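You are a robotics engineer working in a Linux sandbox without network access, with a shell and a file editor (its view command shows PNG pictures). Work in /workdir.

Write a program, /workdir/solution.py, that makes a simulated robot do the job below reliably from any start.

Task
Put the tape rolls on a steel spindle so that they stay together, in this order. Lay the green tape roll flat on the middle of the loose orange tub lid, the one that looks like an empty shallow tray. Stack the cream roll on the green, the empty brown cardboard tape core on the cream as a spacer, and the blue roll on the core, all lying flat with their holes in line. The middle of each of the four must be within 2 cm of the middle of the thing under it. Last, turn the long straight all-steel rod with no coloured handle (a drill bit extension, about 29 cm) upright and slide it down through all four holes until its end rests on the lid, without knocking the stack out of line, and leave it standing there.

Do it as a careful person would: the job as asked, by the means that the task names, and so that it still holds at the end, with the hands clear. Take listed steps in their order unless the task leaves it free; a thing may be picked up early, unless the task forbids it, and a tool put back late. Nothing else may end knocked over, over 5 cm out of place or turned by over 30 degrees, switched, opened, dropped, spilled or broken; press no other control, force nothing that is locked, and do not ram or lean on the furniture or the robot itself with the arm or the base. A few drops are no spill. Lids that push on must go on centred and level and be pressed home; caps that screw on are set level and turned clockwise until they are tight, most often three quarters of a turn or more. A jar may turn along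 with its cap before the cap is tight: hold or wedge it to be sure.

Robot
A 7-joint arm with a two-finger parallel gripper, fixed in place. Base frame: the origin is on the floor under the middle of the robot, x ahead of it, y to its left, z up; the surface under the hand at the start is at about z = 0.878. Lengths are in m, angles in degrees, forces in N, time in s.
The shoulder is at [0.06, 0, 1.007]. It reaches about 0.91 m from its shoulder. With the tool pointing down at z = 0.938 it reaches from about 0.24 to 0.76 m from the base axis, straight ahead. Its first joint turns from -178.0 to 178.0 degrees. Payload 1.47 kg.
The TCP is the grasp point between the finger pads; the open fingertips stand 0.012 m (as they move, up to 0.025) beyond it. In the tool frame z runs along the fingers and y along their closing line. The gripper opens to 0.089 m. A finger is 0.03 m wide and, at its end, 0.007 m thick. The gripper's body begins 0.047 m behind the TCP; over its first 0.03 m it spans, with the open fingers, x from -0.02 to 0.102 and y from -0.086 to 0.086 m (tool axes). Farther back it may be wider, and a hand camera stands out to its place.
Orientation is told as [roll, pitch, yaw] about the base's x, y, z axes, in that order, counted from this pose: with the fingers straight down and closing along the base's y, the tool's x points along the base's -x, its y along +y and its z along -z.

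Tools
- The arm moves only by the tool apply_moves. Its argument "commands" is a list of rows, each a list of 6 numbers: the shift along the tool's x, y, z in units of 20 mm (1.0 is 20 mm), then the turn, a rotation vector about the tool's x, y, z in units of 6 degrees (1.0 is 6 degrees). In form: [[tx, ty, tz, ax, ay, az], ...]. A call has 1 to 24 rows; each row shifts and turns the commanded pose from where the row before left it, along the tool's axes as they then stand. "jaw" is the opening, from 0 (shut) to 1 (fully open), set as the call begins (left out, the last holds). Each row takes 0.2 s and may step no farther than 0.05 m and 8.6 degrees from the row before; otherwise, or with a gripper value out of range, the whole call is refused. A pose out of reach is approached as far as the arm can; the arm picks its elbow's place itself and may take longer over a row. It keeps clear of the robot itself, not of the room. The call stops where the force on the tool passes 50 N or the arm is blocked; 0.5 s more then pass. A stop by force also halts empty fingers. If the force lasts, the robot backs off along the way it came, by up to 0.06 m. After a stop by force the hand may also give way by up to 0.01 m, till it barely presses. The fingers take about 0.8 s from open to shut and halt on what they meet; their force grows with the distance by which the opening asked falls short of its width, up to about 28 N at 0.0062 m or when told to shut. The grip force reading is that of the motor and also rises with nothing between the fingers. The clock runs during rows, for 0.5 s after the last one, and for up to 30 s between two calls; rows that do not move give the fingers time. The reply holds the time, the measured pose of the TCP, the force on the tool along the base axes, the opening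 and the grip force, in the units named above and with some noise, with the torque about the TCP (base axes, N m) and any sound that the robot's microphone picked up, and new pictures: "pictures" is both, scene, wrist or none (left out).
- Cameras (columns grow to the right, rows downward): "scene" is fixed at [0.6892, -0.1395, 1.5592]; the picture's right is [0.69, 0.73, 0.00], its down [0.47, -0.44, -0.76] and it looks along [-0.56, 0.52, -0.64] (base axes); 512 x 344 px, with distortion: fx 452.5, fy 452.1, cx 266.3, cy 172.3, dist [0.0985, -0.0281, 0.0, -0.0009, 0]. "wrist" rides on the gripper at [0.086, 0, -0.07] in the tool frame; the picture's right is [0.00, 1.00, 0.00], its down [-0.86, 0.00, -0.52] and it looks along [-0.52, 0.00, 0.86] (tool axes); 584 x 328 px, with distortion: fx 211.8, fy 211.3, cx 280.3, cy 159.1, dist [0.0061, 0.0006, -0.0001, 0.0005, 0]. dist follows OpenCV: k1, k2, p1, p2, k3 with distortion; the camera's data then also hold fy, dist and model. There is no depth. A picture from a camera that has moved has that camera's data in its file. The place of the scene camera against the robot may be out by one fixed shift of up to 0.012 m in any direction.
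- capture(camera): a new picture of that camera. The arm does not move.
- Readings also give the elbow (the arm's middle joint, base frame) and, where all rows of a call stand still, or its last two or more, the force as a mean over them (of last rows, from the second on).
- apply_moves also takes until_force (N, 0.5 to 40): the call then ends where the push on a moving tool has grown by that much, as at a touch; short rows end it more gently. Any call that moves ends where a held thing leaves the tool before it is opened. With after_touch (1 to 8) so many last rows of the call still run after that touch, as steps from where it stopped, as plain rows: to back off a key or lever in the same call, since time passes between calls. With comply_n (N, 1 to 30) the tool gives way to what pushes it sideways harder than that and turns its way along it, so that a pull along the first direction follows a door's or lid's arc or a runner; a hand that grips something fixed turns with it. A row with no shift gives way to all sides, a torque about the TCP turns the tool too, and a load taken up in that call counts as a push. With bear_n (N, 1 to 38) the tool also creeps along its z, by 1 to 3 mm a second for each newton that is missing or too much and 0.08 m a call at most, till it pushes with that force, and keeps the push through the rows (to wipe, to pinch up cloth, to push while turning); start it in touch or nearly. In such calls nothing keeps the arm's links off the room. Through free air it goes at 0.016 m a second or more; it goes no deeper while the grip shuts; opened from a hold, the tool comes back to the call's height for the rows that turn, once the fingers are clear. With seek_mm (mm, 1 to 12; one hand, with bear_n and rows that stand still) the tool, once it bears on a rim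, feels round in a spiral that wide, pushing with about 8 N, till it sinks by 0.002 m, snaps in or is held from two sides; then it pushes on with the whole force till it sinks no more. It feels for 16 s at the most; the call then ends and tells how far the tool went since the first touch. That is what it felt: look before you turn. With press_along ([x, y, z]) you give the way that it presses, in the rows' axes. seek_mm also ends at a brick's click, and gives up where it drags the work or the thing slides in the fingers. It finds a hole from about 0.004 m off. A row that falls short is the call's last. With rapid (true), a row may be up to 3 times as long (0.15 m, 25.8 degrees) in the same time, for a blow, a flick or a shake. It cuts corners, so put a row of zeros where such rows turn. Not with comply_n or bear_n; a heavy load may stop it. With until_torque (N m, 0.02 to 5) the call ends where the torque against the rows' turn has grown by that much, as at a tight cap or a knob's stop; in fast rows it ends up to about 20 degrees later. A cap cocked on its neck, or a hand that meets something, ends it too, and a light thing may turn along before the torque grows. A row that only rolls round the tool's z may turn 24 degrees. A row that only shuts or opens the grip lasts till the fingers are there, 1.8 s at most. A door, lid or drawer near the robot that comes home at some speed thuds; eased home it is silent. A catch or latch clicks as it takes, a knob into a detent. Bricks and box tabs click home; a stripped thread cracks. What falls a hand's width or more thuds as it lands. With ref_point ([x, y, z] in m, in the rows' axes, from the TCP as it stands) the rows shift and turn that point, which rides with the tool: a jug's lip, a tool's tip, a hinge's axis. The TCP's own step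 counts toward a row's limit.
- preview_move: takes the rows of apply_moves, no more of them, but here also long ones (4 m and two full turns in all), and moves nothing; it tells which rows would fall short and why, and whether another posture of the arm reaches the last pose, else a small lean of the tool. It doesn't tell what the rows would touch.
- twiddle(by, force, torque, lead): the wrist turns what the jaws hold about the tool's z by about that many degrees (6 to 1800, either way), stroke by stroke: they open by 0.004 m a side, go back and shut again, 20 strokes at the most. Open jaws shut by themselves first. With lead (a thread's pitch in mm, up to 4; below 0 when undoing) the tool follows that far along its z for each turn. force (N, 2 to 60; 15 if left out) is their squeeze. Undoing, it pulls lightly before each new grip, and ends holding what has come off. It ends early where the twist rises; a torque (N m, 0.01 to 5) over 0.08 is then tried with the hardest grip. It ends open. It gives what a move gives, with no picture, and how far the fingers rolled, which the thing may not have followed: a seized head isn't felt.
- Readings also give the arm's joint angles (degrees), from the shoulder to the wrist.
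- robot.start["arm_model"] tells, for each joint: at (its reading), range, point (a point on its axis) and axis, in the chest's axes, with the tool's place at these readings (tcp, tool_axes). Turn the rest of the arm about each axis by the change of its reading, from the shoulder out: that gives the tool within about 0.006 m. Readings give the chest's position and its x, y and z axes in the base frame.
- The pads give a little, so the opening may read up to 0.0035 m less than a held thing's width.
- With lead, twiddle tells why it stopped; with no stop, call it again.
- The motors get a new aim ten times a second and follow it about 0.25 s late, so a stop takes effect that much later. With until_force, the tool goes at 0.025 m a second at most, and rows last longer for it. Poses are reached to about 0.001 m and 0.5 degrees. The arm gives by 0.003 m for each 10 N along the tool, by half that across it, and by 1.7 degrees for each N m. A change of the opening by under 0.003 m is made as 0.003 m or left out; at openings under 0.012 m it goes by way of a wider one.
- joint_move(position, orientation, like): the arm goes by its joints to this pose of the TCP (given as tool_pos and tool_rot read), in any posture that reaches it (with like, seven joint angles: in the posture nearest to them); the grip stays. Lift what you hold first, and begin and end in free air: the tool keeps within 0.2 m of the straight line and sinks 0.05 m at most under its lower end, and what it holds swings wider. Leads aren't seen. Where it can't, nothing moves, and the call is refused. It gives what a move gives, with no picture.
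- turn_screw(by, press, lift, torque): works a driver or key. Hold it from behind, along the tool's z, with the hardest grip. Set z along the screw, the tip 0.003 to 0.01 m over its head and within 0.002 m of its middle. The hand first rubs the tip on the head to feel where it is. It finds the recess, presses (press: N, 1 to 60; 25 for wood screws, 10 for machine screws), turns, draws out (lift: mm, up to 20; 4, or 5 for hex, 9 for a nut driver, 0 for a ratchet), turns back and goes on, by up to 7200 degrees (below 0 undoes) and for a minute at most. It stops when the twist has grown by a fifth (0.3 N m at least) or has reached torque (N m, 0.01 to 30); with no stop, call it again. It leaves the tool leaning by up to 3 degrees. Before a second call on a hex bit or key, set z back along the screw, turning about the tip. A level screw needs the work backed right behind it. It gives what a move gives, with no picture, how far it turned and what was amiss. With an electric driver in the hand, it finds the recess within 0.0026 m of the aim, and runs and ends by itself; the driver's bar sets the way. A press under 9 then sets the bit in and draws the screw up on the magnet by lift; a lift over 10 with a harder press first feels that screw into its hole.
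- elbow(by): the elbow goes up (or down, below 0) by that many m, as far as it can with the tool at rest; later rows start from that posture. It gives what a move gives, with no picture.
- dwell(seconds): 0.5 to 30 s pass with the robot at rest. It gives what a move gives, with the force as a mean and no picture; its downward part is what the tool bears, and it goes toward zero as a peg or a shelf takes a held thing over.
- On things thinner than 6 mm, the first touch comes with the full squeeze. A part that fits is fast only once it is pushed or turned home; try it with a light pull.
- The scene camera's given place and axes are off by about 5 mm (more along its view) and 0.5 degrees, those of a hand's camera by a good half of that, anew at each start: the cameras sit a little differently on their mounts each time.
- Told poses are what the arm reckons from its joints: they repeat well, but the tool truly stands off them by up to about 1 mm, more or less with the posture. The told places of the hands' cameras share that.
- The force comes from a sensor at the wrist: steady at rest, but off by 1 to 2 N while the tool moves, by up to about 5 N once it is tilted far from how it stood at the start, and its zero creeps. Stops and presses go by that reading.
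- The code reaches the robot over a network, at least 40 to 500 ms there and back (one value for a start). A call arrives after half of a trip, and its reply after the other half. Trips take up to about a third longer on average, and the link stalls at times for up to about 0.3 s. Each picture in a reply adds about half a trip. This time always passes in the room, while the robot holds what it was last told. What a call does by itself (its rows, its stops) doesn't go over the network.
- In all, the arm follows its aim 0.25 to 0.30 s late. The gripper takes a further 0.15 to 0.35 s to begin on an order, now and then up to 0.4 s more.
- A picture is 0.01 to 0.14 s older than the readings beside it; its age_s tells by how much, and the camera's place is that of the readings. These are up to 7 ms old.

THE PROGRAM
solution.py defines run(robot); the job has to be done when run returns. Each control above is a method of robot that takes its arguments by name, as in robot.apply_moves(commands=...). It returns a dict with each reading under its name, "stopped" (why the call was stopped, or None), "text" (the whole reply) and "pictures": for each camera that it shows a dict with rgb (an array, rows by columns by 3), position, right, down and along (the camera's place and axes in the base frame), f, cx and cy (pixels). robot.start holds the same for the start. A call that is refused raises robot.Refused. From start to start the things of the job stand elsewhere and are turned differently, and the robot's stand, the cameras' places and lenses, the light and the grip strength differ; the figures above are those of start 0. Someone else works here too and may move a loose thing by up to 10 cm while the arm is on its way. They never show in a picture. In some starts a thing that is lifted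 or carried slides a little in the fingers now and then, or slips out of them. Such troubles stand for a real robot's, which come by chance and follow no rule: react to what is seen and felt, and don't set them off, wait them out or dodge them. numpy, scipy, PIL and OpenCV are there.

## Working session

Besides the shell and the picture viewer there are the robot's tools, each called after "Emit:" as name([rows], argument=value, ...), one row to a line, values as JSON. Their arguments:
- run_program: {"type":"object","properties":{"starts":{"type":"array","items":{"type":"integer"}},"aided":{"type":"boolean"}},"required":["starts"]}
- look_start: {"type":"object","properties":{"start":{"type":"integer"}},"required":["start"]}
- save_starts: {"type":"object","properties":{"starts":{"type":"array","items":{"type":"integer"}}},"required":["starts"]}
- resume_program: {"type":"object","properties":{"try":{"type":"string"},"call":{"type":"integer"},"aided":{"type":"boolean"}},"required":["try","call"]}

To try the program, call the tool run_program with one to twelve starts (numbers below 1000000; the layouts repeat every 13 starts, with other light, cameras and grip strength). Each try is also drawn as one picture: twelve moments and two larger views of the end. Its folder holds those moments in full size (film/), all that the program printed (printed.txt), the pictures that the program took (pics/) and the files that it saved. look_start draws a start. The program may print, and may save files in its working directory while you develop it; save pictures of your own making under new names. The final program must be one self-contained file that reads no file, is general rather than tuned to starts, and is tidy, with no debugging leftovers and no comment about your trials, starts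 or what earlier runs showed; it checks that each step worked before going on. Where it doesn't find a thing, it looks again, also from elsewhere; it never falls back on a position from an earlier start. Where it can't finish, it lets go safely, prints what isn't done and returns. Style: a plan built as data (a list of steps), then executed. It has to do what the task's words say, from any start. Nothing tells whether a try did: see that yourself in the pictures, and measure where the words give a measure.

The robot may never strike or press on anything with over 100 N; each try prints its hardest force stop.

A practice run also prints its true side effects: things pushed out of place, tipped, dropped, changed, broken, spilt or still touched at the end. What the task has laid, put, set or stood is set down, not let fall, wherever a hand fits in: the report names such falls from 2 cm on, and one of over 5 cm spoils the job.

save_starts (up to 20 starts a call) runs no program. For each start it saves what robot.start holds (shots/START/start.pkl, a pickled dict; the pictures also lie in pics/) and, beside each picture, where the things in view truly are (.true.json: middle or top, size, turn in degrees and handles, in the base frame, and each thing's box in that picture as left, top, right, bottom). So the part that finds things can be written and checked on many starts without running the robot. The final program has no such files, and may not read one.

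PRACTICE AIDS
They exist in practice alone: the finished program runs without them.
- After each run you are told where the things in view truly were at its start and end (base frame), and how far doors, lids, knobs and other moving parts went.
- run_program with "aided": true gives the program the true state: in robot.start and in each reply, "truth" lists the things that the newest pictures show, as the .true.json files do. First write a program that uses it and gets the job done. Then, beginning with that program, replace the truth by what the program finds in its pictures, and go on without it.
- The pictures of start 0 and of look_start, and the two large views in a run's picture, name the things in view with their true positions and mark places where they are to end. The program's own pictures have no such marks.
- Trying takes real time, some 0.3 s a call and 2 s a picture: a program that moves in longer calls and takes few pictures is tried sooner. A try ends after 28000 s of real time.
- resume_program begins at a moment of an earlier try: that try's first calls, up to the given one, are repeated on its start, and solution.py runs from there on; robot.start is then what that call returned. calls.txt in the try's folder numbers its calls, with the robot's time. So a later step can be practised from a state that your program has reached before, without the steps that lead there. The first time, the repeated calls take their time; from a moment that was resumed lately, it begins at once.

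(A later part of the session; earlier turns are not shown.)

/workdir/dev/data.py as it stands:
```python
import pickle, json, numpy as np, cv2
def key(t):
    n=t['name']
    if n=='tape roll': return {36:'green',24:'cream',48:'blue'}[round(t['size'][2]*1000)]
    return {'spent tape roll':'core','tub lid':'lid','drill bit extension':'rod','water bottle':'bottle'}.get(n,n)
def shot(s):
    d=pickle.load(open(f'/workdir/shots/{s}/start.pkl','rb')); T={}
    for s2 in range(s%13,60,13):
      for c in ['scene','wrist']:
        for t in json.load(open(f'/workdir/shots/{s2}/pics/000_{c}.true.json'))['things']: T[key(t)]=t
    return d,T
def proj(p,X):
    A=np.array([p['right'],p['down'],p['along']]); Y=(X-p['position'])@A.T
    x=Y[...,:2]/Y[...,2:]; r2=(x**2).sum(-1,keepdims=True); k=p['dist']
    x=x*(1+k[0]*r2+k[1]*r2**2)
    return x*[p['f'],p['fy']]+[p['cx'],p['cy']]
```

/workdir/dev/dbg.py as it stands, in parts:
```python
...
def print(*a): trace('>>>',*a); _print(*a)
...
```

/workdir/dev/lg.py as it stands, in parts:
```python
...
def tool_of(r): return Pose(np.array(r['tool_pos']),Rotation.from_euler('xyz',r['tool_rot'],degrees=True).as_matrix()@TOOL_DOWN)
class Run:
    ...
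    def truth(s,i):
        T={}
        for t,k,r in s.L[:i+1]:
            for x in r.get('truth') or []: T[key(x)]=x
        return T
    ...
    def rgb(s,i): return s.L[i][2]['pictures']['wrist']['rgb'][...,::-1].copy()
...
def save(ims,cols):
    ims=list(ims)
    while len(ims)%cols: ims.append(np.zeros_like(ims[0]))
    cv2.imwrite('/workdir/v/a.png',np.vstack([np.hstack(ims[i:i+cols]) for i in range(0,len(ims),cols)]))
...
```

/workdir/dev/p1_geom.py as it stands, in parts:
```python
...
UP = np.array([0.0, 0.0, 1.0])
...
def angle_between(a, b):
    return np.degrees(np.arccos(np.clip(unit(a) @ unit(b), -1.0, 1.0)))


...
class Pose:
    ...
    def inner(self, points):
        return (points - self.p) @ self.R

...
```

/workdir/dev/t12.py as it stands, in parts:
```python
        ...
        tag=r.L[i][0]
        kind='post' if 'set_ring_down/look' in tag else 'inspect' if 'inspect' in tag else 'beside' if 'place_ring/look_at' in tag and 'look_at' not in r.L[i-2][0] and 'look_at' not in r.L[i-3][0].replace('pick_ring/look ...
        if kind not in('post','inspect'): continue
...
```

```bash
cd /workdir/runs; f(){ sed 's/stack_ring\///; s/stand_rod\///; s/ q \[[^]]*\]//' | grep -v "options\|covered" | cut -c1-150; }; for s in 33 36 37 35; do echo == $s; grep -A14 "stand_rod/look_at_load" 018_start$s/trace.txt | f | tail -13; grep "true rod" 018_start$s/trace.txt | tail -2; done
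```

```text
== 33
     measure True blue [0.3148 0.215  1.0289] tilt 0.0 err [ 1.8  0.  -0.1] true tilt 0
#146 travel 267.0 [0.425, 0.0845, 1.1269] [94.0, 89.7, 44.2] F [-0.3, 0.3, -1.5] w 0.0092 20.2  
     * true rod [0.408, 0.105, 1.084] -140.0 96
#147 travel 269.9 [0.327, 0.1999, 1.2782] [-154.0, 89.8, 156.3] F [0.0, 0.0, -1.5] w 0.0092 19.8  
     * true rod [0.31, 0.22, 1.235] -140.0 96
#148 lower 275.4 [0.3277, 0.1993, 1.1636] [-160.1, 89.8, 150.2] F [0.0, 0.3, -1.3] w 0.0092 20.0  
     * true rod [0.311, 0.219, 1.118] -140.0 96
#149 lower 278.8 [0.3276, 0.1995, 1.0977] [-167.2, 90.0, 142.6] F [-0.2, 0.5, -1.1] w 0.0092 20.4  
     * true rod [0.31, 0.22, 1.053] -140.0 96
#150 lower 281.4 [0.3279, 0.1992, 1.0914] [-171.2, 89.8, 138.6] F [0.1, 0.1, 0.4] w 0.0092 19.4 stopped in row 9: the force on the tool changed by as 
     * true rod [0.311, 0.22, 1.046] -140.0 96
#151 release/grip 283.0 [0.3279, 0.1992, 1.0914] [-170.6, 89.8, 139.1] F [-0.1, 0.3, 0.0] w 0.036 0.1  
     * true rod [0.329, 0.192, 1.04] -136.0 110
     * true rod [0.311, 0.22, 1.046] -140.0 96
     * true rod [0.329, 0.192, 1.04] -136.0 110
== 36
     measure True blue [0.3122 0.198  1.0296] tilt 0.0 err [ 1.2 -1.   0.6] true tilt 0
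#125 travel 225.2 [0.4175, 0.0639, 1.1376] [-1.0, 89.9, -52.8] F [-0.4, 0.1, -1.4] w 0.0092 27.7  
     * true rod [0.404, 0.082, 1.085] -143.0 94
#126 travel 228.0 [0.3237, 0.1819, 1.288] [-13.7, 90.0, -65.4] F [-0.6, 0.1, -1.3] w 0.0092 28.1  
     * true rod [0.31, 0.2, 1.236] -143.0 94
#127 lower 233.4 [0.3239, 0.1821, 1.1732] [-15.8, 90.0, -67.5] F [-0.7, 0.3, -1.3] w 0.0092 28.1  
     * true rod [0.31, 0.2, 1.121] -143.0 95
#128 lower 236.8 [0.3241, 0.1818, 1.1066] [-1.2, 90.0, -52.9] F [-0.7, 0.5, -1.4] w 0.0092 27.3  
     * true rod [0.31, 0.2, 1.054] -143.0 94
#129 lower 239.7 [0.3244, 0.1813, 1.0986] [4.4, 90.0, -47.3] F [-0.4, 0.2, 0.4] w 0.0092 28.3 stopped in row 12: the force on the tool changed by as m
     * true rod [0.31, 0.2, 1.046] -143.0 94
#130 release/grip 241.3 [0.3244, 0.1813, 1.0986] [4.2, 90.0, -47.5] F [-0.3, 0.6, 0.1] w 0.0356 0.0  
     * true rod [0.327, 0.174, 1.042] -140.0 107
     * true rod [0.31, 0.2, 1.046] -143.0 94
     * true rod [0.327, 0.174, 1.042] -140.0 107
== 37
     measure True blue [0.3046 0.2852 1.0295] tilt 0.0 err [ 0.6 -1.8  0.5] true tilt 0
#127 travel 219.8 [0.433, 0.1774, 1.1272] [-82.2, 90.0, -122.6] F [-0.9, 0.1, -1.3] w 0.0092 26.9  
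     * true rod [0.417, 0.191, 1.085] -131.0 93
#128 travel 222.6 [0.3194, 0.2713, 1.2791] [-104.7, 89.9, -145.0] F [-1.0, 0.5, -1.6] w 0.0092 26.6  
     * true rod [0.303, 0.285, 1.237] -131.0 93
#129 lower 228.0 [0.3198, 0.2711, 1.1643] [-104.2, 90.0, -144.5] F [-0.6, 0.3, -1.2] w 0.0092 26.6  
     * true rod [0.304, 0.285, 1.121] -131.0 93
#130 lower 231.4 [0.3197, 0.2713, 1.0977] [-103.1, 89.9, -143.5] F [-1.1, 0.4, -1.7] w 0.0092 26.3  
     * true rod [0.304, 0.285, 1.054] -131.0 93
#131 lower 234.2 [0.3198, 0.2717, 1.0901] [-77.1, 90.0, -117.4] F [-0.7, 0.0, 0.3] w 0.0092 26.9 stopped in row 11: the force on the tool changed by a
     * true rod [0.303, 0.285, 1.046] -131.0 93
#132 release/grip 235.8 [0.3198, 0.2717, 1.0901] [-77.2, 90.0, -117.5] F [-0.9, 0.4, -0.1] w 0.0355 0.1  
     * true rod [0.28, 0.305, 1.046] -131.0 81
     * true rod [0.303, 0.285, 1.046] -131.0 93
     * true rod [0.28, 0.305, 1.046] -131.0 81
== 35
     measure True blue [0.2032 0.2716 1.0288] tilt 0.0 err [ 0.2  0.6 -0.2] true tilt 0
#125 travel 275.2 [0.3533, 0.1913, 1.1372] [-2.8, 89.4, -30.6] F [0.0, -0.3, -1.5] w 0.0092 27.8  
     * true rod [0.336, 0.201, 1.086] -118.0 89
#126 travel 278.3 [0.2209, 0.2619, 1.29] [159.9, 89.8, 132.2] F [0.1, -0.3, -1.2] w 0.0092 27.7  
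     * true rod [0.203, 0.272, 1.239] -118.0 90
#127 lower 284.0 [0.2207, 0.2622, 1.1745] [157.1, 89.7, 129.5] F [-0.1, -0.1, -1.3] w 0.0092 28.3  
     * true rod [0.203, 0.272, 1.123] -118.0 90
#128 lower 287.7 [0.2207, 0.262, 1.1079] [155.9, 89.8, 128.3] F [-0.2, -0.3, -1.3] w 0.0092 28.1  
     * true rod [0.202, 0.272, 1.057] -118.0 90
#129 lower 291.5 [0.2211, 0.2625, 1.0975] [66.7, 89.8, 39.1] F [-0.4, -0.1, 0.1] w 0.0092 27.9 stopped in row 14: the force on the tool changed by as 
     * true rod [0.203, 0.272, 1.046] -118.0 89
#130 release/grip 293.5 [0.2211, 0.2625, 1.0975] [66.9, 89.8, 39.3] F [-0.3, -0.1, -0.1] w 0.0356 0.0  
#131 release 296.5 [0.3455, 0.197, 1.0975] [61.0, 89.8, 33.4] F [0.0, -0.2, -0.1] w 0.0356 0.0  
     * true rod [0.202, 0.272, 1.057] -118.0 90
     * true rod [0.203, 0.272, 1.046] -118.0 89
```

```bash
cd /workdir/runs; grep -h -A4 "touch_down/lower" 018_*/trace.txt | grep still | cut -c1-80; grep -h "     bar" 018_*/trace.txt | cut -c1-110 | head -24
```

```text
     still lid True 0.95 39 [0.8 0.5 0.7]
     still lid True 0.95 41 [0.1 0.7 0.6]
     still green True 0.55 22 [-0.3 -0.  -0.3]
     still cream True 0.6 38 [ 0.9 -0.3 -0.1]
     still core True 0.93 25 [ 0.4 -0.9  0.1]
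     still lid True 0.97 39 [0.3 0.9 0.3]
     still green True 0.6 21 [-0.  -0.   0.3]
     still cream True 0.56 31 [-0.4  0.4  0.1]
     still core True 0.92 23 [-0.1  0.1 -0.4]
     still lid True 1.0 40 [0.8 0.6 0.5]
     still green True 0.55 21 [0.3 0.1 0.3]
     still cream True 0.56 31 [ 0.7  0.4 -0.1]
     still core True 0.96 25 [ 0.6  0.3 -0.5]
     still lid True 0.95 39 [0.8 0.5 0.5]
     still green True 0.57 21 [-0.1 -0.1  0.2]
     still cream True 0.51 30 [ 0.1 -0.7 -0.7]
     still core True 0.94 29 [ 0.6 -0.2 -0.9]
     still lid True 0.97 38 [0.2 0.6 0.6]
     still green True 0.63 22 [ 0.1 -0.2 -0. ]
     still cream True 0.63 34 [ 0.3 -0.8 -0. ]
     still core True 0.88 23 [0.2 0.6 0.2]
     still lid True 0.98 43 [1.5 1.1 0.9]
     still green True 0.55 21 [0.1 0.3 0.6]
     still cream True 0.63 26 [ 2.7 -2.3 -0.1]
     still core True 0.96 25 [-0.   0.1 -0.3]
     bar rod [0.3731 0.3778 0.9027] tilt 0.0 err [-6.9 -0.2 -1.3] true tilt 1 114
     bar rod [ 0.5747 -0.0023  0.9027] tilt 0.0 err [ 194.7 -380.3   -1.3] true tilt 1 44
     bar rod [0.3747 0.3741 0.9038] tilt 0.0 err [-5.3 -3.9 -0.2] true tilt 1 114
     bar rod [0.6293 0.1506 0.9038] tilt 0.0 err [ 2.493e+02 -2.274e+02 -2.000e-01] true tilt 1 142
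     bar rod [0.2954 0.4607 0.9017] tilt 0.0 err [-13.6  12.7  -2.3] true tilt 1 112
     bar rod [0.318  0.4135 0.9017] tilt 0.0 err [  9.  -34.5  -2.3] true tilt 1 118
     bar rod [0.3015 0.4434 0.9044] tilt 0.0 err [-7.5 -4.6  0.4] true tilt 1 114
     bar rod [0.4515 0.0674 0.9044] tilt 0.0 err [ 142.5 -380.6    0.4] true tilt 1 42
     bar rod [0.2913 0.4713 0.9043] tilt 0.0 err [-17.7  23.3   0.3] true tilt 1 110
     bar rod [0.4997 0.0697 0.9043] tilt 0.0 err [ 1.907e+02 -3.783e+02  3.000e-01] true tilt 1 44
     bar rod [0.3033 0.4439 0.9043] tilt 0.0 err [-5.7 -4.1  0.3] true tilt 1 114
     bar rod [0.4392 0.0558 0.9043] tilt 0.0 err [ 1.302e+02 -3.922e+02  3.000e-01] true tilt 1 42
     bar rod [0.4085 0.4102 0.9017] tilt 0.0 err [-6.5 -2.8 -2.3] true tilt 1 114
     bar rod [0.6084 0.0312 0.9017] tilt 0.0 err [ 193.4 -381.8   -2.3] true tilt 1 44
     bar rod [0.4093 0.4084 0.9041] tilt 0.0 err [-5.7 -4.6  0.1] true tilt 1 114
     bar rod [0.5589 0.6006 0.9041] tilt 0.0 err [1.439e+02 1.876e+02 1.000e-01] true tilt 1 66
     bar rod [0.3656 0.4599 0.9005] tilt 0.0 err [-14.4  11.9  -3.5] true tilt 1 112
     bar rod [0.583  0.1182 0.9005] tilt 0.0 err [ 203.  -329.8   -3.5] true tilt 1 44
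     bar rod [0.3733 0.4438 0.9043] tilt 0.0 err [-6.7 -4.2  0.3] true tilt 1 114
     bar rod [0.5101 0.0536 0.9043] tilt 0.0 err [ 1.301e+02 -3.944e+02  3.000e-01] true tilt 1 42
     bar rod [0.4089 0.4083 0.8942] tilt 0.0 err [-6.1 -4.7 -9.8] true tilt 1 114
     bar rod [0.6067 0.0254 0.8942] tilt 0.0 err [ 191.7 -387.6   -9.8] true tilt 1 44
     bar rod [0.4099 0.4086 0.9039] tilt 0.0 err [-5.1 -4.4 -0.1] true tilt 1 112
     bar rod [0.5583 0.5968 0.9039] tilt 0.0 err [ 1.433e+02  1.838e+02 -1.000e-01] true tilt 1 68
```

```bash
cd /workdir/dev; cat > t19.py <<'EOF'
from lg import *
for d in sorted(glob.glob('/workdir/runs/'+sys.argv[1])):
    try: L=pickle.load(open(d+'/log.pkl','rb'))
    except Exception: continue
    out=[]; t0=None
    for j,(t,k,r) in enumerate(L):
        new={key(x):x for x in r.get('truth') or []}
        if r['grasp_force']>15 and abs(r['width']-0.0092)<0.0008 and 'rod' in t and 'rod' in new:
            tool=tool_of(r); lean=angle_between(tool.R[:,2],-UP); t0=t0 or r['clock']
            p=tool.inner(np.array(new['rod']['centre']))*1000; g=r['grasp_force']
            e='%.0fs:L%.0f:%+.0f(%.0f,%.0f)'%(r['clock']-t0,lean,new['rod']['tilt']-lean,p[0],p[2])
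            if not out or e.split(':',1)[1][:7]!=out[-1].split(':',1)[1][:7]: out.append(e)
    if out: print(d[-11:],'%.0fN'%g,' '.join(out[:7]))
EOF
python t19.py '01[0-8]*'; python - <<'EOF'
import pickle
L=pickle.load(open('/workdir/runs/018_start33/log.pkl','rb'))
print([t for t in L[-8][2]['truth'] if 'drill' in t['name']])
EOF
```

```text
010_start10 28N 0s:L0:+1(-54,20) 1s:L0:-0(-54,20) 8s:L0:+1(-54,19) 13s:L90:-1(-53,20) 19s:L90:-0(-57,21) 28s:L90:-1(-56,20)
010_start11 28N 0s:L0:+1(-41,20) 14s:L90:-1(-41,20) 15s:L90:-0(-41,19) 19s:L90:-1(-41,19) 31s:L90:-0(-41,20)
010_start12 28N 0s:L0:+1(-51,20) 1s:L0:-0(-51,20) 14s:L90:+0(-52,19) 14s:L90:-1(-52,20) 18s:L90:-0(-51,20) 30s:L90:+0(-52,19)
010_start13 28N 0s:L0:+1(-51,19) 15s:L90:-1(-51,20) 35s:L90:-0(-51,20)
010_start14 28N 0s:L0:+1(-53,20) 1s:L1:+0(-53,21) 3s:L0:+1(-53,21) 9s:L0:-0(-53,20) 10s:L0:+1(-53,21) 14s:L90:-1(-54,20) 18s:L90:-0(-53,21)
010_start15 28N 0s:L0:+1(-53,20) 14s:L90:-0(-52,20) 32s:L90:+0(-54,20)
/010_start8 28N 0s:L1:+0(-51,20) 2s:L0:-0(-51,20) 15s:L90:-0(-52,20) 18s:L90:+0(-52,20) 22s:L90:-0(-51,20)
/010_start9 22N 0s:L0:+1(-49,20) 1s:L0:-0(-50,21) 9s:L0:+3(-51,22) 14s:L90:+3(-50,22) 18s:L90:+2(-50,22) 27s:L90:+3(-50,22)
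011_start16 28N 0s:L1:+0(-52,20) 1s:L0:-0(-52,20) 14s:L90:-0(-52,21) 15s:L90:+0(-52,20) 20s:L90:-0(-52,21) 33s:L90:+0(-52,20) 34s:L90:-0(-52,20)
011_start17 21N 0s:L0:+1(-41,19) 16s:L90:-1(-41,20)
011_start18 28N 0s:L0:+1(-43,20) 1s:L0:-0(-43,20) 9s:L0:+1(-42,20) 14s:L90:+1(-42,22) 20s:L90:+2(-42,23) 21s:L90:+1(-42,23) 26s:L90:+2(-42,23)
011_start19 28N 0s:L0:+1(-53,20) 3s:L0:-0(-53,20) 10s:L0:+1(-53,20) 12s:L0:-0(-52,20) 15s:L90:-1(-53,20) 22s:L90:-0(-52,20)
011_start20 28N 0s:L0:+1(-41,19) 14s:L90:-1(-42,20) 26s:L90:-0(-41,20)
011_start21 28N 0s:L0:+1(-50,19) 1s:L0:-0(-50,20) 11s:L0:+1(-51,21) 14s:L90:-0(-51,21) 23s:L90:+0(-50,19) 28s:L90:-0(-51,20) 32s:L90:+0(-51,20)
011_start22 28N 0s:L1:+0(-52,21) 2s:L0:-0(-52,21) 4s:L0:+1(-51,21) 16s:L90:+0(-52,20) 23s:L90:-0(-51,20)
011_start23 27N 0s:L0:+1(-52,20) 1s:L1:-1(-52,20) 3s:L0:+1(-51,20) 14s:L90:-1(-52,20)
013_start24 28N 0s:L0:+1(-54,19) 7s:L0:-0(-54,19) 10s:L0:+1(-54,19) 43s:L0:-0(-52,20) 47s:L90:-1(-52,19)
014_start25 27N 0s:L0:+1(-41,21) 1s:L0:-0(-41,21) 5s:L1:+0(-41,20) 78s:L0:+1(-83,21) 90s:L90:+0(-83,20) 91s:L90:-0(-83,20) 93s:L90:+0(-83,20)
014_start26 28N 0s:L0:+1(-54,20) 9s:L1:+0(-53,20) 11s:L0:+1(-53,20) 14s:L90:-1(-53,21)
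014_start28 22N 0s:L0:+1(-51,19) 10s:L0:+2(-50,21) 16s:L90:+2(-49,22)
014_start29 28N 0s:L0:+1(-51,20) 1s:L0:-0(-51,19) 11s:L0:+1(-51,20) 14s:L90:-0(-52,20)
015_start30 28N 0s:L0:+1(-53,20) 2s:L0:-0(-52,20) 9s:L0:+1(-52,20) 11s:L0:-0(-52,21) 14s:L90:-1(-53,20) 27s:L11:-1(-52,20) 30s:L0:+1(-52,20)
015_start31 29N 0s:L1:+0(-52,20) 2s:L0:+1(-52,20) 59s:L0:-0(-52,20) 65s:L0:+1(-52,20) 109s:L0:+45(-81,20) 119s:L90:-1(-81,19) 126s:L90:+0(-83,20)
015_start32 28N 0s:L0:+1(-41,20) 2s:L0:-0(-41,20) 9s:L0:+1(-44,20) 14s:L90:-1(-43,19)
018_start33 19N 0s:L0:+1(-43,20) 1s:L0:-0(-44,21) 8s:L0:+2(-43,22) 10s:L0:+6(-42,26) 13s:L90:+6(-43,27)
018_start34 28N 0s:L0:+1(-51,20) 2s:L0:-0(-52,19) 9s:L0:+1(-52,20) 14s:L90:-1(-52,19)
018_start35 28N 0s:L0:+1(-51,20) 11s:L0:-0(-50,21) 15s:L90:-1(-51,20) 18s:L89:-0(-51,20) 21s:L90:-0(-51,20) 34s:L90:-1(-51,21)
018_start36 28N 0s:L1:+0(-52,19) 1s:L0:+1(-53,19) 8s:L0:+5(-52,22) 12s:L90:+5(-52,22) 13s:L90:+4(-52,22) 23s:L90:+5(-52,23) 27s:L90:+4(-53,23)
018_start37 27N 0s:L1:+0(-42,20) 1s:L0:+1(-42,20) 8s:L0:+3(-42,22) 13s:L90:+3(-43,22)
018_start38 27N 0s:L0:+1(-55,19) 1s:L0:-0(-54,19) 3s:L0:+1(-54,19) 8s:L0:+4(-53,22) 13s:L90:+5(-54,24)
[{'name': 'drill bit extension', 'centre': [0.311, 0.219, 1.118], 'size': [0.017, 0.29, 0.017], 'yaw': -140.0, 'tilt': 96, 'foot_top_z': [0.973, 1.264]}]
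```

```bash
cd /workdir/dev; cat > t20.py <<'EOF'
from lg import *
ims=[]
for n in ('018_start33','018_start35','018_start36','018_start34','018_start38','011_start17'):
    r=Run(n); i=[i for i in r.looks if r.L[i][0].startswith('stand_rod/look_at_load')][0]
    im=cv2.resize(r.rgb(i)[:,170:390],None,fx=1.9,fy=1.6,interpolation=cv2.INTER_CUBIC); cv2.putText(im,n+' %s'%r.truth(i)['rod']['tilt'],(3,14),0,0.5,(0,0,255)); ims.append(im)
save(ims,3)
EOF
python t20.py
```

```text
(no output)
```

View /workdir/v/a.png

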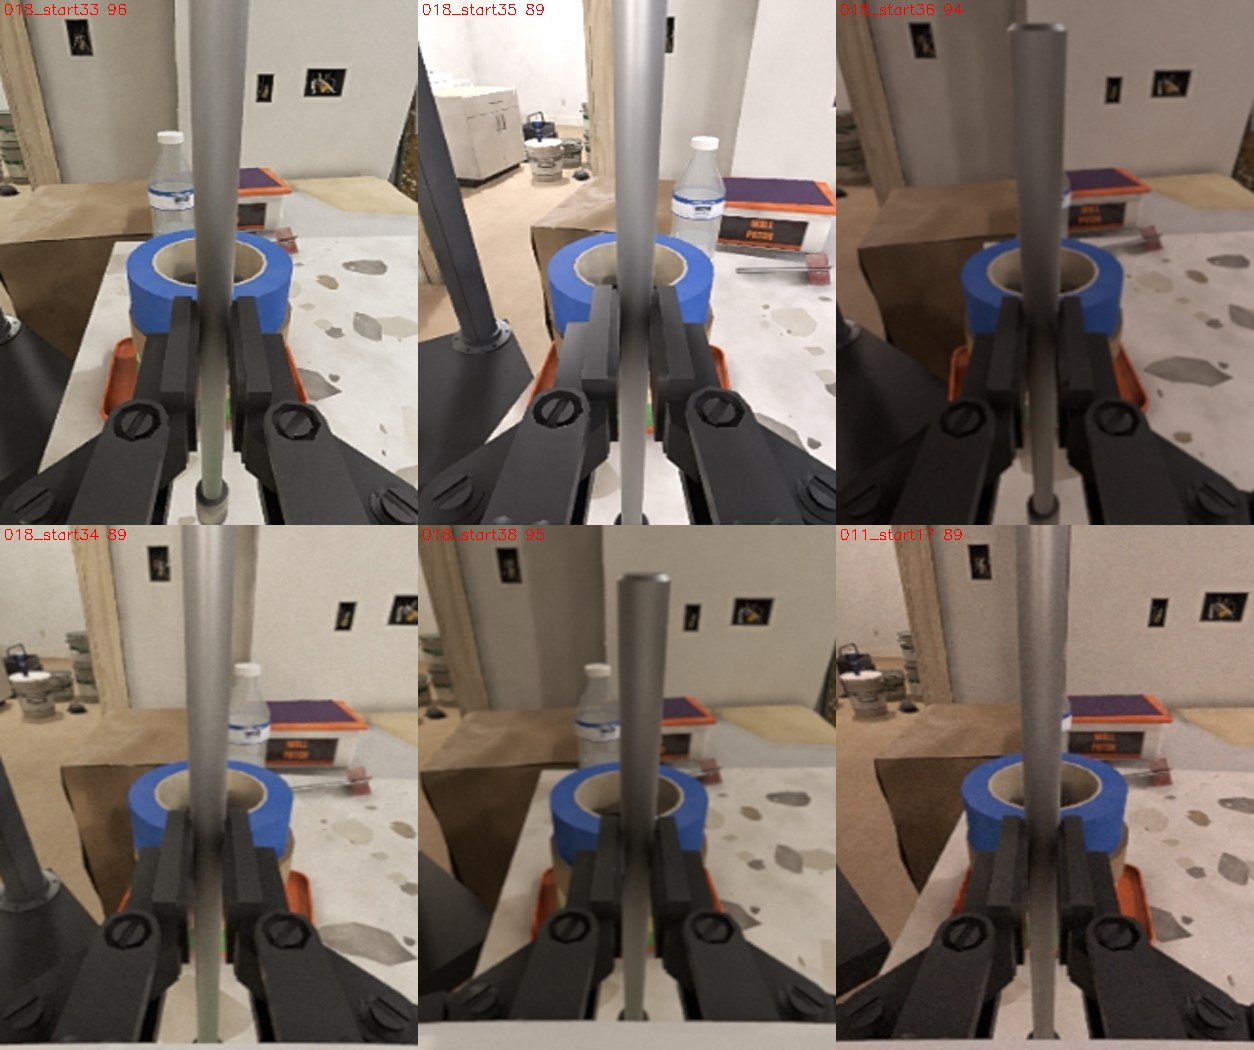

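```bash
cd /workdir/dev; ls; wc -l p*.py; cat p7_task.py
```

```text
build.sh
data.py
dbg.py
e1.py
e2.py
e3.py
e4.py
e5.py
e6.py
ed.py
exp1_body.py
exp2.py
inj.py
kin.py
lg.py
mkinj.py
old1
p0_head.py
p1_geom.py
p2_vision.py
p2b_rod.py
p3_scene.py
p4_arm.py
p5_bench.py
p6_moves.py
p7_task.py
t1.py
t10.py
t11.py
t12.py
t13.py
t14.py
t15.py
t16.py
t17.py
t18.py
t19.py
t2.py
t20.py
t3.py
t4.py
t5.py
t6.py
t7.py
t8.py
t9.py
x1.py
x2.py
   17 p0_head.py
  237 p1_geom.py
  257 p2_vision.py
  105 p2b_rod.py
   66 p3_scene.py
  154 p4_arm.py
  163 p5_bench.py
  202 p6_moves.py
  472 p7_task.py
 1673 total

# ---------------------------------------------------------------- taking and leaving things

def grip_width(name):
    """How far apart the flat pads stand on the rod or on a ring's wall."""
    return 2 * ROD_RADIUS if name == "rod" else SHAPES[name].wall


def loose_opening(name):
    return grip_width(name) + (0.026 if name == "rod" else 0.019)


def holding(bench):
    """Whether the fingers stand as far apart as the held thing is thick."""
    return abs(bench.arm.opening - grip_width(bench.held)) < 0.0055


def feel_for_table(bench, pose):
    """Go down from the pose until the fingertips touch the table, and tell how high it is."""
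    arm = bench.arm
    tips = fingertip(arm.opening)
    touched = arm.move(Pose(at_height(pose.p, bench.table - 0.016 + tips), pose.R), speed=0.008, touch=TOUCH)
    return arm.tool.p[2] - tips - 0.001 if touched else None


def blocked(bench):
    """Note that a finger came down on something, so that the next try takes another way."""
    arm = bench.arm
    tips = arm.tool.outer(box_points(finger_boxes(arm.opening)[[0, 4]]))
    bench.clutter = np.vstack([bench.clutter, tips])
    return Trouble("a finger came down on something")


def take(bench, name, grasp):
    """With the open fingers over a thing, go down to the grasp, close them on it and lift it a little."""
    arm = bench.arm
    if bench.unsure_way is not None and (grasp.p[2] - fingertip(0) < bench.table + 0.012):
        if arm.move(grasp.shifted(0.012 * UP), speed=0.025, touch=TOUCH):
            raise blocked(bench)
        height = feel_for_table(bench, grasp)
        if height is None or height > bench.table + 0.012:
            raise blocked(bench)
        grasp = grasp.shifted((height - bench.table) * UP)
        bench.felt_table(height)
        arm.move(grasp)
    elif arm.move(grasp, speed=0.02, touch=TOUCH) and norm(arm.tool.p - grasp.p) > 0.003:
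        raise blocked(bench)
    arm.grip(0.0)
    bench.held, bench.in_hand = name, grasp.inverse() @ bench.poses[name]
    if not holding(bench):
        bench.held = None
        raise Trouble(f"the fingers did not close on {TITLES[name]}")
    arm.move(arm.tool.shifted(0.015 * UP), speed=0.05)


def check_held(bench):
    if not holding(bench):
        raise Trouble(f"{TITLES[bench.held]} has left the fingers")


def look_at_load(bench):
    check_held(bench)
    view = bench.look()
    if bench.held in RINGS:
        bench.measure_held_ring(view)
    return view


def lower(bench, goal, early, late):
    """Lower the held thing until it bears on something, which must be between early over the goal and late under it."""
    arm, near = bench.arm, goal.shifted(0.007 * UP)
    touched = arm.tool.p[2] > near.p[2] + 0.008 and arm.move(near, speed=0.025, touch=TOUCH)
    touched = touched or arm.move(goal.shifted(-late * UP), speed=0.005, touch=TOUCH)
    if not touched or arm.tool.p[2] > goal.p[2] + early:
        arm.move(arm.tool.shifted(0.02 * UP), speed=0.05)
        raise Trouble(f"{TITLES[bench.held]} did not come to rest at the right height")


def release(bench, distance):
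    """Open the fingers and draw them back off the thing."""
    arm, name = bench.arm, bench.held
    bench.poses[name], bench.held = arm.tool @ bench.in_hand, None
    arm.grip(loose_opening(name))
    arm.move(backed(arm.tool, distance), speed=0.08)


# ---------------------------------------------------------------- the rings

LAYINGS = 3                   # from this laying of a ring on, small doubts about how it sits are let pass


def wall_grasps(name):
    """Ways to pinch a ring's wall from above, as tool poses in the ring's frame."""
    shape = SHAPES[name]
    z = shape.height / 2 - min(shape.height - 0.005, 0.032) + fingertip(shape.wall)
    return [Pose(shape.pinch * heading(side) + z * UP, facing(side + quarter))
            for side in range(0, 360, 15) for quarter in (90, -90)]


def pick_ring(bench, name):
    arm, opening = bench.arm, loose_opening(name)
    relief, ring = bench.relief(bench.table - 0.1, but=name), bench.poses[name]
    options = [(awkwardness(bench, pose) - space, pose) for pose in (ring @ grasp for grasp in wall_grasps(name))
               if (space := room(relief, pose, opening))]
    grasp = easiest(bench, options, lambda pose: [pose, backed(pose, 0.08)])
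    if grasp is None:
        raise Trouble(f"there is no room to take {TITLES[name]}")
    on_ring = ring.inverse() @ grasp
    travel(bench, backed(grasp, 0.08), opening)
    remeasure(bench, name, bench.look())
    arm.move(backed(bench.poses[name] @ on_ring, 0.04), speed=0.08)
    remeasure(bench, name, bench.look())
    grasp = bench.poses[name] @ on_ring
    arm.move(backed(grasp, 0.04))
    take(bench, name, grasp)
    look_at_load(bench)


def ring_placing(bench, seat, camera_side):
    """The tool pose that holds the ring level with the middle of its underside at the seat."""
    R = facing(camera_side)
    axis = R @ bench.in_hand.R[:, 2]
    if angle_between(axis, UP) > 2.0:
        R = swing(axis, UP) @ R
    return Pose(seat + SHAPES[bench.held].height / 2 * UP - R @ bench.in_hand.p, R)


def choose_placing(bench, seat):
    """The camera's side for setting the held ring down, and a pose beside the seat from which the camera sees it."""
    relief, points = bench.relief(bench.table - 0.1), moving_points(bench, bench.arm.opening)

    def beside(pose):
        return lifted(pose.shifted(0.125 * unit(level(pose.R @ bench.in_hand.p)) + 0.025 * UP), points, relief)

    # A ring that did not settle on this seat is given a small turn, as it may not be quite round.
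    again, options = norm(bench.poses[bench.held].p - seat) < 0.05, []
    for change in np.arange(-180, 180, 11.25):
        pose = ring_placing(bench, seat, side := heading_of(bench.arm.tool.R[:, 0]) + change)
        if space := room(relief, pose, loose_opening(bench.held)):
            aside = beside(pose)
            options.append((awkwardness(bench, pose) - space + 0.2 * (aside.p[2] - pose.p[2])
                            + 0.02 * norm(aside.p - bench.arm.tool.p) - 0.02 * (again and abs(change) == 22.5), side))
    side = easiest(bench, options, lambda side: [(pose := ring_placing(bench, seat, side)), beside(pose)])
    if side is None:
        raise Trouble(f"there is no room to set {TITLES[bench.held]} down")
    return side, beside(ring_placing(bench, seat, side))


def touch_down(bench, seat, side):
    """From just above the seat, lower the held ring until it bears."""
    goal = ring_placing(bench, seat, side)
    bench.arm.move(goal.shifted(0.012 * UP), speed=0.05)
    lower(bench, goal, 0.007, 0.007)


def leave_ring(bench):
    """Let go of the ring and see where it and the things under it lie."""
    name = bench.held
    release(bench, 0.08)
    view = bench.look()
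    remeasure(bench, name, view)
    bench.measure_covered(view)


def place_ring(bench, base):
    arm = bench.arm
    side, beside = choose_placing(bench, bench.top(base))
    travel(bench, beside)
    remeasure(bench, base, look_at_load(bench))
    travel(bench, ring_placing(bench, bench.top(base), side).shifted(0.02 * UP))
    if bench.still_there(base, look_at_load(bench)) is False:
        raise Trouble(f"{TITLES[base]} is not where it was")
    bench.laid[bench.held] += 1
    touch_down(bench, bench.top(base), side)
    if bench.laid[bench.held] < LAYINGS and bench.still_there(base, bench.look()) is False:
        arm.move(arm.tool.shifted(0.025 * UP), speed=0.05)
        raise Trouble(f"{TITLES[base]} shifted at the touch")
    leave_ring(bench)


def put_ring_aside(bench):
    """Set the held ring down on the freest of the places near where the rings first lay."""
    relief, points = bench.relief(bench.table - 0.1), body_points(bench.held)
    seats = [at_height(bench.homes[name].p, bench.table) for name in RINGS]
    seat = max(seats, key=lambda seat: relief.clearance(seat + points + SHAPES[bench.held].height / 2 * UP, 0.03)
               - 0.01 * norm(seat - bench.homes[bench.held].p))
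    side, _ = choose_placing(bench, seat)
    travel(bench, ring_placing(bench, seat, side).shifted(0.02 * UP))
    look_at_load(bench)
    touch_down(bench, seat, side)
    leave_ring(bench)


def stack_ring(bench, name, base):
    """Lay a ring on the middle of its base, first putting aside any other ring that lies on either."""
    for thing in (name, base):
        if thing in bench.lost:
            search(bench, thing)
    while in_the_way := bench.lying_on(name) or [ring for ring in bench.lying_on(base) if ring != name]:
        if bench.held:
            put_aside(bench)
        pick_ring(bench, in_the_way[0])
        put_aside(bench)
    if bench.held != name:
        if bench.held:
            put_aside(bench)
        pick_ring(bench, name)
    place_ring(bench, base)


def rests_on(bench, name, base):
    """Whether a ring lies flat on the middle of its base, well within what the job allows."""
    if not surveyed(bench) or {name, base} & {bench.held, *bench.lost}:
        return False
    pose, covered = bench.poses[name], bool(bench.lying_on(name))
    gap = pose.p - SHAPES[name].height / 2 * UP - bench.top(base)
    tilt = angle_between(pose.R[:, 2], bench.poses[base].R[:, 2])
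    return (norm(level(gap)) < (0.015 if covered else 0.009) and abs(gap[2]) < 0.009
            and tilt < (8 if covered or bench.laid[name] >= LAYINGS else 3.5))


# ---------------------------------------------------------------- the rod

def confirm_rod(bench, guess):
    """Look closely at a bar, from either side, for the rod's socket. Give the rod's pose, or None."""
    bearing = bench.arm.model.bearing(guess.p)
    across = wrap(heading_of(guess.R[:, 1]) - bearing + 90) % 180 - 90
    for twist in [twist for twist in (across, across - 180 * np.sign(across)) if abs(twist) < 160]:
        with suppress(OutOfReach):
            view = go_and_look(bench, bench.viewpoint(guess.p, bearing + twist, 20, 0.27))
            rod, score = fit_rod(view, guess, bench.rings())
            if score > 0.8:
                return rod
    return None


def find_rod(bench):
    """Pick out bars of the rod's length from high up, until one proves to be the rod."""
    for view in tour(bench):
        bench.notice_changes(view)
        for guess in propose_rod([view], at_height(bench.middle, bench.table + 0.0065), 0.4, bench.rings(), count=2):
            if rod := confirm_rod(bench, guess):
                bench.poses["rod"] = rod
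                bench.homes.setdefault("rod", rod)
                bench.lost.discard("rod")
                bench.forget_clutter("rod", rod)
                return
    raise Trouble("the rod is not found")


def rod_grasp(bench, rod, along, camera_way=-1):
    """The tool pose that pinches the lying rod that far from its middle, with the camera to the thin end or not."""
    point = at_height(rod.p + along * rod.R[:, 0], bench.table + 0.0012 + fingertip(grip_width("rod")))
    return Pose(point, facing(heading_of(camera_way * rod.R[:, 0])))


def choose_rod_grasp(bench, rod, places):
    """The roomiest of the (along, camera_way) places on the rod that the arm reaches, or None."""
    relief = bench.relief(bench.table - 0.1, but="rod")
    options = [(awkwardness(bench, pose) - space + 0.001 * rank, place) for rank, place in enumerate(places)
               if (space := room(relief, pose := rod_grasp(bench, rod, *place), loose_opening("rod")))]
    return easiest(bench, options, lambda place: [(pose := rod_grasp(bench, rod, *place)), backed(pose, 0.1)])


def remeasure_rod(bench, view):
    """Measure the rod across its length from over the grasp; it must still be about where the hand was sent."""
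    before = bench.poses["rod"]
    bench.notice_changes(view)
    rod, score = fit_rod(view, before, bench.rings())
    if score < 0.6 or abs((rod.p - before.p) @ rod.R[:, 0]) > 0.025 or rod.R[:, 0] @ before.R[:, 0] < 0.99:
        bench.lost.add("rod")
        raise Trouble("the rod is not where it was")
    bench.poses["rod"] = rod.shifted((before.p - rod.p) @ rod.R[:, 0] * rod.R[:, 0])


def pick_rod(bench, place):
    arm = bench.arm
    travel(bench, backed(rod_grasp(bench, bench.poses["rod"], *place), 0.1), loose_opening("rod"))
    remeasure_rod(bench, bench.look())
    arm.move(backed(rod_grasp(bench, bench.poses["rod"], *place), 0.05), speed=0.08)
    remeasure_rod(bench, bench.look())
    rod = bench.poses["rod"]
    grasp = rod_grasp(bench, rod, *place)
    arm.move(backed(grasp, 0.05))
    if arm.move(backed(grasp, 0.012), speed=0.025, touch=TOUCH):
        raise blocked(bench)
    height = feel_for_table(bench, grasp)
    if height is None or height > bench.table + 0.005:
        raise blocked(bench)
    bench.poses["rod"] = rod.shifted((height - bench.table) * UP)
    grasp = grasp.shifted((height - bench.table) * UP)
    arm.move(grasp)
    take(bench, "rod", grasp)
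    check_held(bench)


FOR_STANDING = [(-0.055, -1), (-0.065, -1), (-0.045, -1), (-0.075, -1), (-0.085, -1)]
FOR_SHIFTING = [(along, way) for along in (0, 0.025, -0.025, 0.05, -0.05, 0.08, -0.08) for way in (-1, 1)]


def put_rod_aside(bench):
    """Lay the held rod down near where it first lay, where there is room to take it by its thin end."""
    home, relief, points = bench.homes["rod"], bench.relief(bench.table - 0.1), body_points("rod")
    options = []
    for yaw in range(-45, 46, 15):
        for shift in [distance * heading(side) for distance in (0, 0.03, 0.06, 0.09) for side in range(0, 360, 45)]:
            rod = Pose(home.p + shift, turn(UP, yaw) @ home.R)
            free = relief.clearance(rod.outer(points), 0.018)
            space = free >= 0.009 and min(room(relief, pose, loose_opening("rod")) for pose in (
                rod_grasp(bench, rod, *FOR_STANDING[0]), rod @ bench.in_hand.inverse()))
            if space:
                reach = awkwardness(bench, rod_grasp(bench, rod, *FOR_STANDING[0]))
                options.append((0.2 * norm(shift) + 1e-4 * abs(yaw) + reach - space - free, rod))
    rod = easiest(bench, options, lambda rod: [rod_grasp(bench, rod, *FOR_STANDING[0]), rod @ bench.in_hand.inverse()])
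    if rod is None:
        raise Trouble("there is no room to lay the rod down")
    goal = rod @ bench.in_hand.inverse()
    travel(bench, goal.shifted(0.025 * UP))
    lower(bench, goal, 0.015, 0.012)
    release(bench, 0.08)


def put_aside(bench):
    (put_rod_aside if bench.held == "rod" else put_ring_aside)(bench)


def rod_standing(bench, foot, camera_side):
    """The tool pose that holds the rod upright with its socket's end at the foot."""
    R = facing(camera_side, 90)
    R = swing(R @ bench.in_hand.R[:, 0], -UP) @ R
    return Pose(foot + ROD_LENGTH / 2 * UP - R @ bench.in_hand.p, R)


def stand_rod(bench, top):
    """Take the rod, turn it upright beside the stack, and slide it down through the holes onto the lid."""
    arm, model = bench.arm, bench.arm.model
    while bench.held != "rod":
        if "rod" in bench.lost or "rod" not in bench.poses:
            find_rod(bench)
        if place := choose_rod_grasp(bench, bench.poses["rod"], FOR_STANDING):
            pick_rod(bench, place)
        elif place := choose_rod_grasp(bench, bench.poses["rod"], FOR_SHIFTING):
            pick_rod(bench, place)
            put_rod_aside(bench)
        else:
            raise Trouble("there is no room to take the rod")

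    def foot():
        return at_height(bench.poses[top].p, bench.table + 0.003)

    def beside(pose):
        return lifted(backed(pose, 0.15).shifted(0.025 * UP), points, relief)

    relief, points = bench.relief(bench.table - 0.1), moving_points(bench, arm.opening)
    rise = bench.top(top)[2] - foot()[2] + 0.035
    options = []
    for twist in [*range(-120, -59, 15), *range(60, 121, 15)]:
        pose = rod_standing(bench, foot(), side := model.bearing(foot()) + twist)
        space = relief.clearance(backed(pose, 0.15).outer(BODY_POINTS), 0.06)
        round_the_back = abs(model.bearing(backed(pose, 0.3).p))
        options.append((8e-4 * abs(abs(twist) - 90) + 3e-4 * round_the_back - space, side))
    side = easiest(bench, options, lambda side: [(pose := rod_standing(bench, foot(), side)), beside(pose),
                                                 pose.shifted(rise * UP)])
    if side is None:
        raise Trouble("there is no room to stand the rod")
    goal = rod_standing(bench, foot(), side)
    if arm.tool.R[2, 2] < -0.9:
        travel(bench, lifted(Pose(beside(goal).p, facing(side)), points, relief))
    travel(bench, beside(goal))
    remeasure(bench, top, look_at_load(bench))
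    goal = rod_standing(bench, foot(), side)
    travel(bench, goal.shifted(rise * UP))
    check_held(bench)
    try:
        lower(bench, goal, 0.035, 0.012)
    except Trouble:
        if holding(bench):
            put_rod_aside(bench)
        raise
    check_held(bench)
    release(bench, 0.14)
    check_rod(bench, top)


def check_rod(bench, top):
    """Look at the stack for the rod rising out of it."""
    view = inspect_stack(bench)
    bench.rod_in = top not in bench.lost and rod_crosses(view, top, bench.poses[top])
    if not bench.rod_in:
        bench.lost.add("rod")
        raise Trouble("the rod is not seen in the holes")


def rod_stands(bench, top):
    return bench.rod_in


# ---------------------------------------------------------------- the plan

@dataclass
class Step:
    what: str
    do: callable
    done: callable
    things: tuple = ()


PLAN = [
    Step("survey the bench", survey, surveyed),
    Step("lay the green roll on the lid", stack_ring, rests_on, ("green", "lid")),
    Step("stack the cream roll on the green", stack_ring, rests_on, ("cream", "green")),
    Step("stack the core on the cream roll", stack_ring, rests_on, ("core", "cream")),
    Step("stack the blue roll on the core", stack_ring, rests_on, ("blue", "core")),
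    Step("stand the rod in the holes", stand_rod, rod_stands, ("blue",)),
]
TRIES = 7


def undone(bench):
    return [step for step in PLAN if not step.done(bench, *step.things)]


def recover(bench):
    """After trouble: get the empty hand clear and, if a thing has fallen, see where everything lies now."""
    arm, top = bench.arm, RINGS[-1]
    if not surveyed(bench) or (bench.held and holding(bench)):
        return
    fallen, bench.held = bench.held, None
    if fallen:
        bench.lost.add(fallen)
        arm.call("dwell", seconds=2.0)
    in_holes = fallen == "rod" and norm(level(arm.tool.p - bench.poses[top].p)) < 0.05
    if in_holes or arm.tool.p[2] < bench.table + 0.06:
        arm.grip(max(arm.opening, 0.036))
        arm.move(backed(arm.tool, 0.14 if in_holes else 0.06), speed=0.08)
    if in_holes:
        bench.poses["rod"] = Pose(at_height(bench.poses[top].p, bench.table + ROD_LENGTH / 2), turn([0, 1, 0], 90))
        check_rod(bench, top)
    elif fallen:
        if fallen in RINGS:
            search(bench, fallen)
        if bench.lying_on("lid"):
            inspect_stack(bench)


def give_up(bench):
    """Put down whatever is held, at a free place or else straight down, and draw the hand back."""
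    if bench.held and holding(bench):
        with suppress(Trouble):
            put_aside(bench)
    if bench.held and holding(bench):
        with suppress(Trouble):
            bench.arm.move(Pose(at_height(bench.arm.tool.p, bench.table), bench.arm.tool.R), speed=0.02, touch=TOUCH)
            release(bench, 0.08)


def run(robot):
    bench, tries = Bench(Arm(robot)), Counter()
    while (steps := undone(bench)) and tries[steps[0].what] < TRIES and not bench.rod_in:
        step = steps[0]
        tries[step.what] += 1
        try:
            step.do(bench, *step.things)
        except Trouble as trouble:
            print(f"{step.what}: {trouble}")
            try:
                recover(bench)
            except Trouble as more:
                print(f"{step.what}: {more}")
    give_up(bench)
    left = [step.what for step in undone(bench)]
    print("Not done: " + "; ".join(left) if left else "Done.")
```

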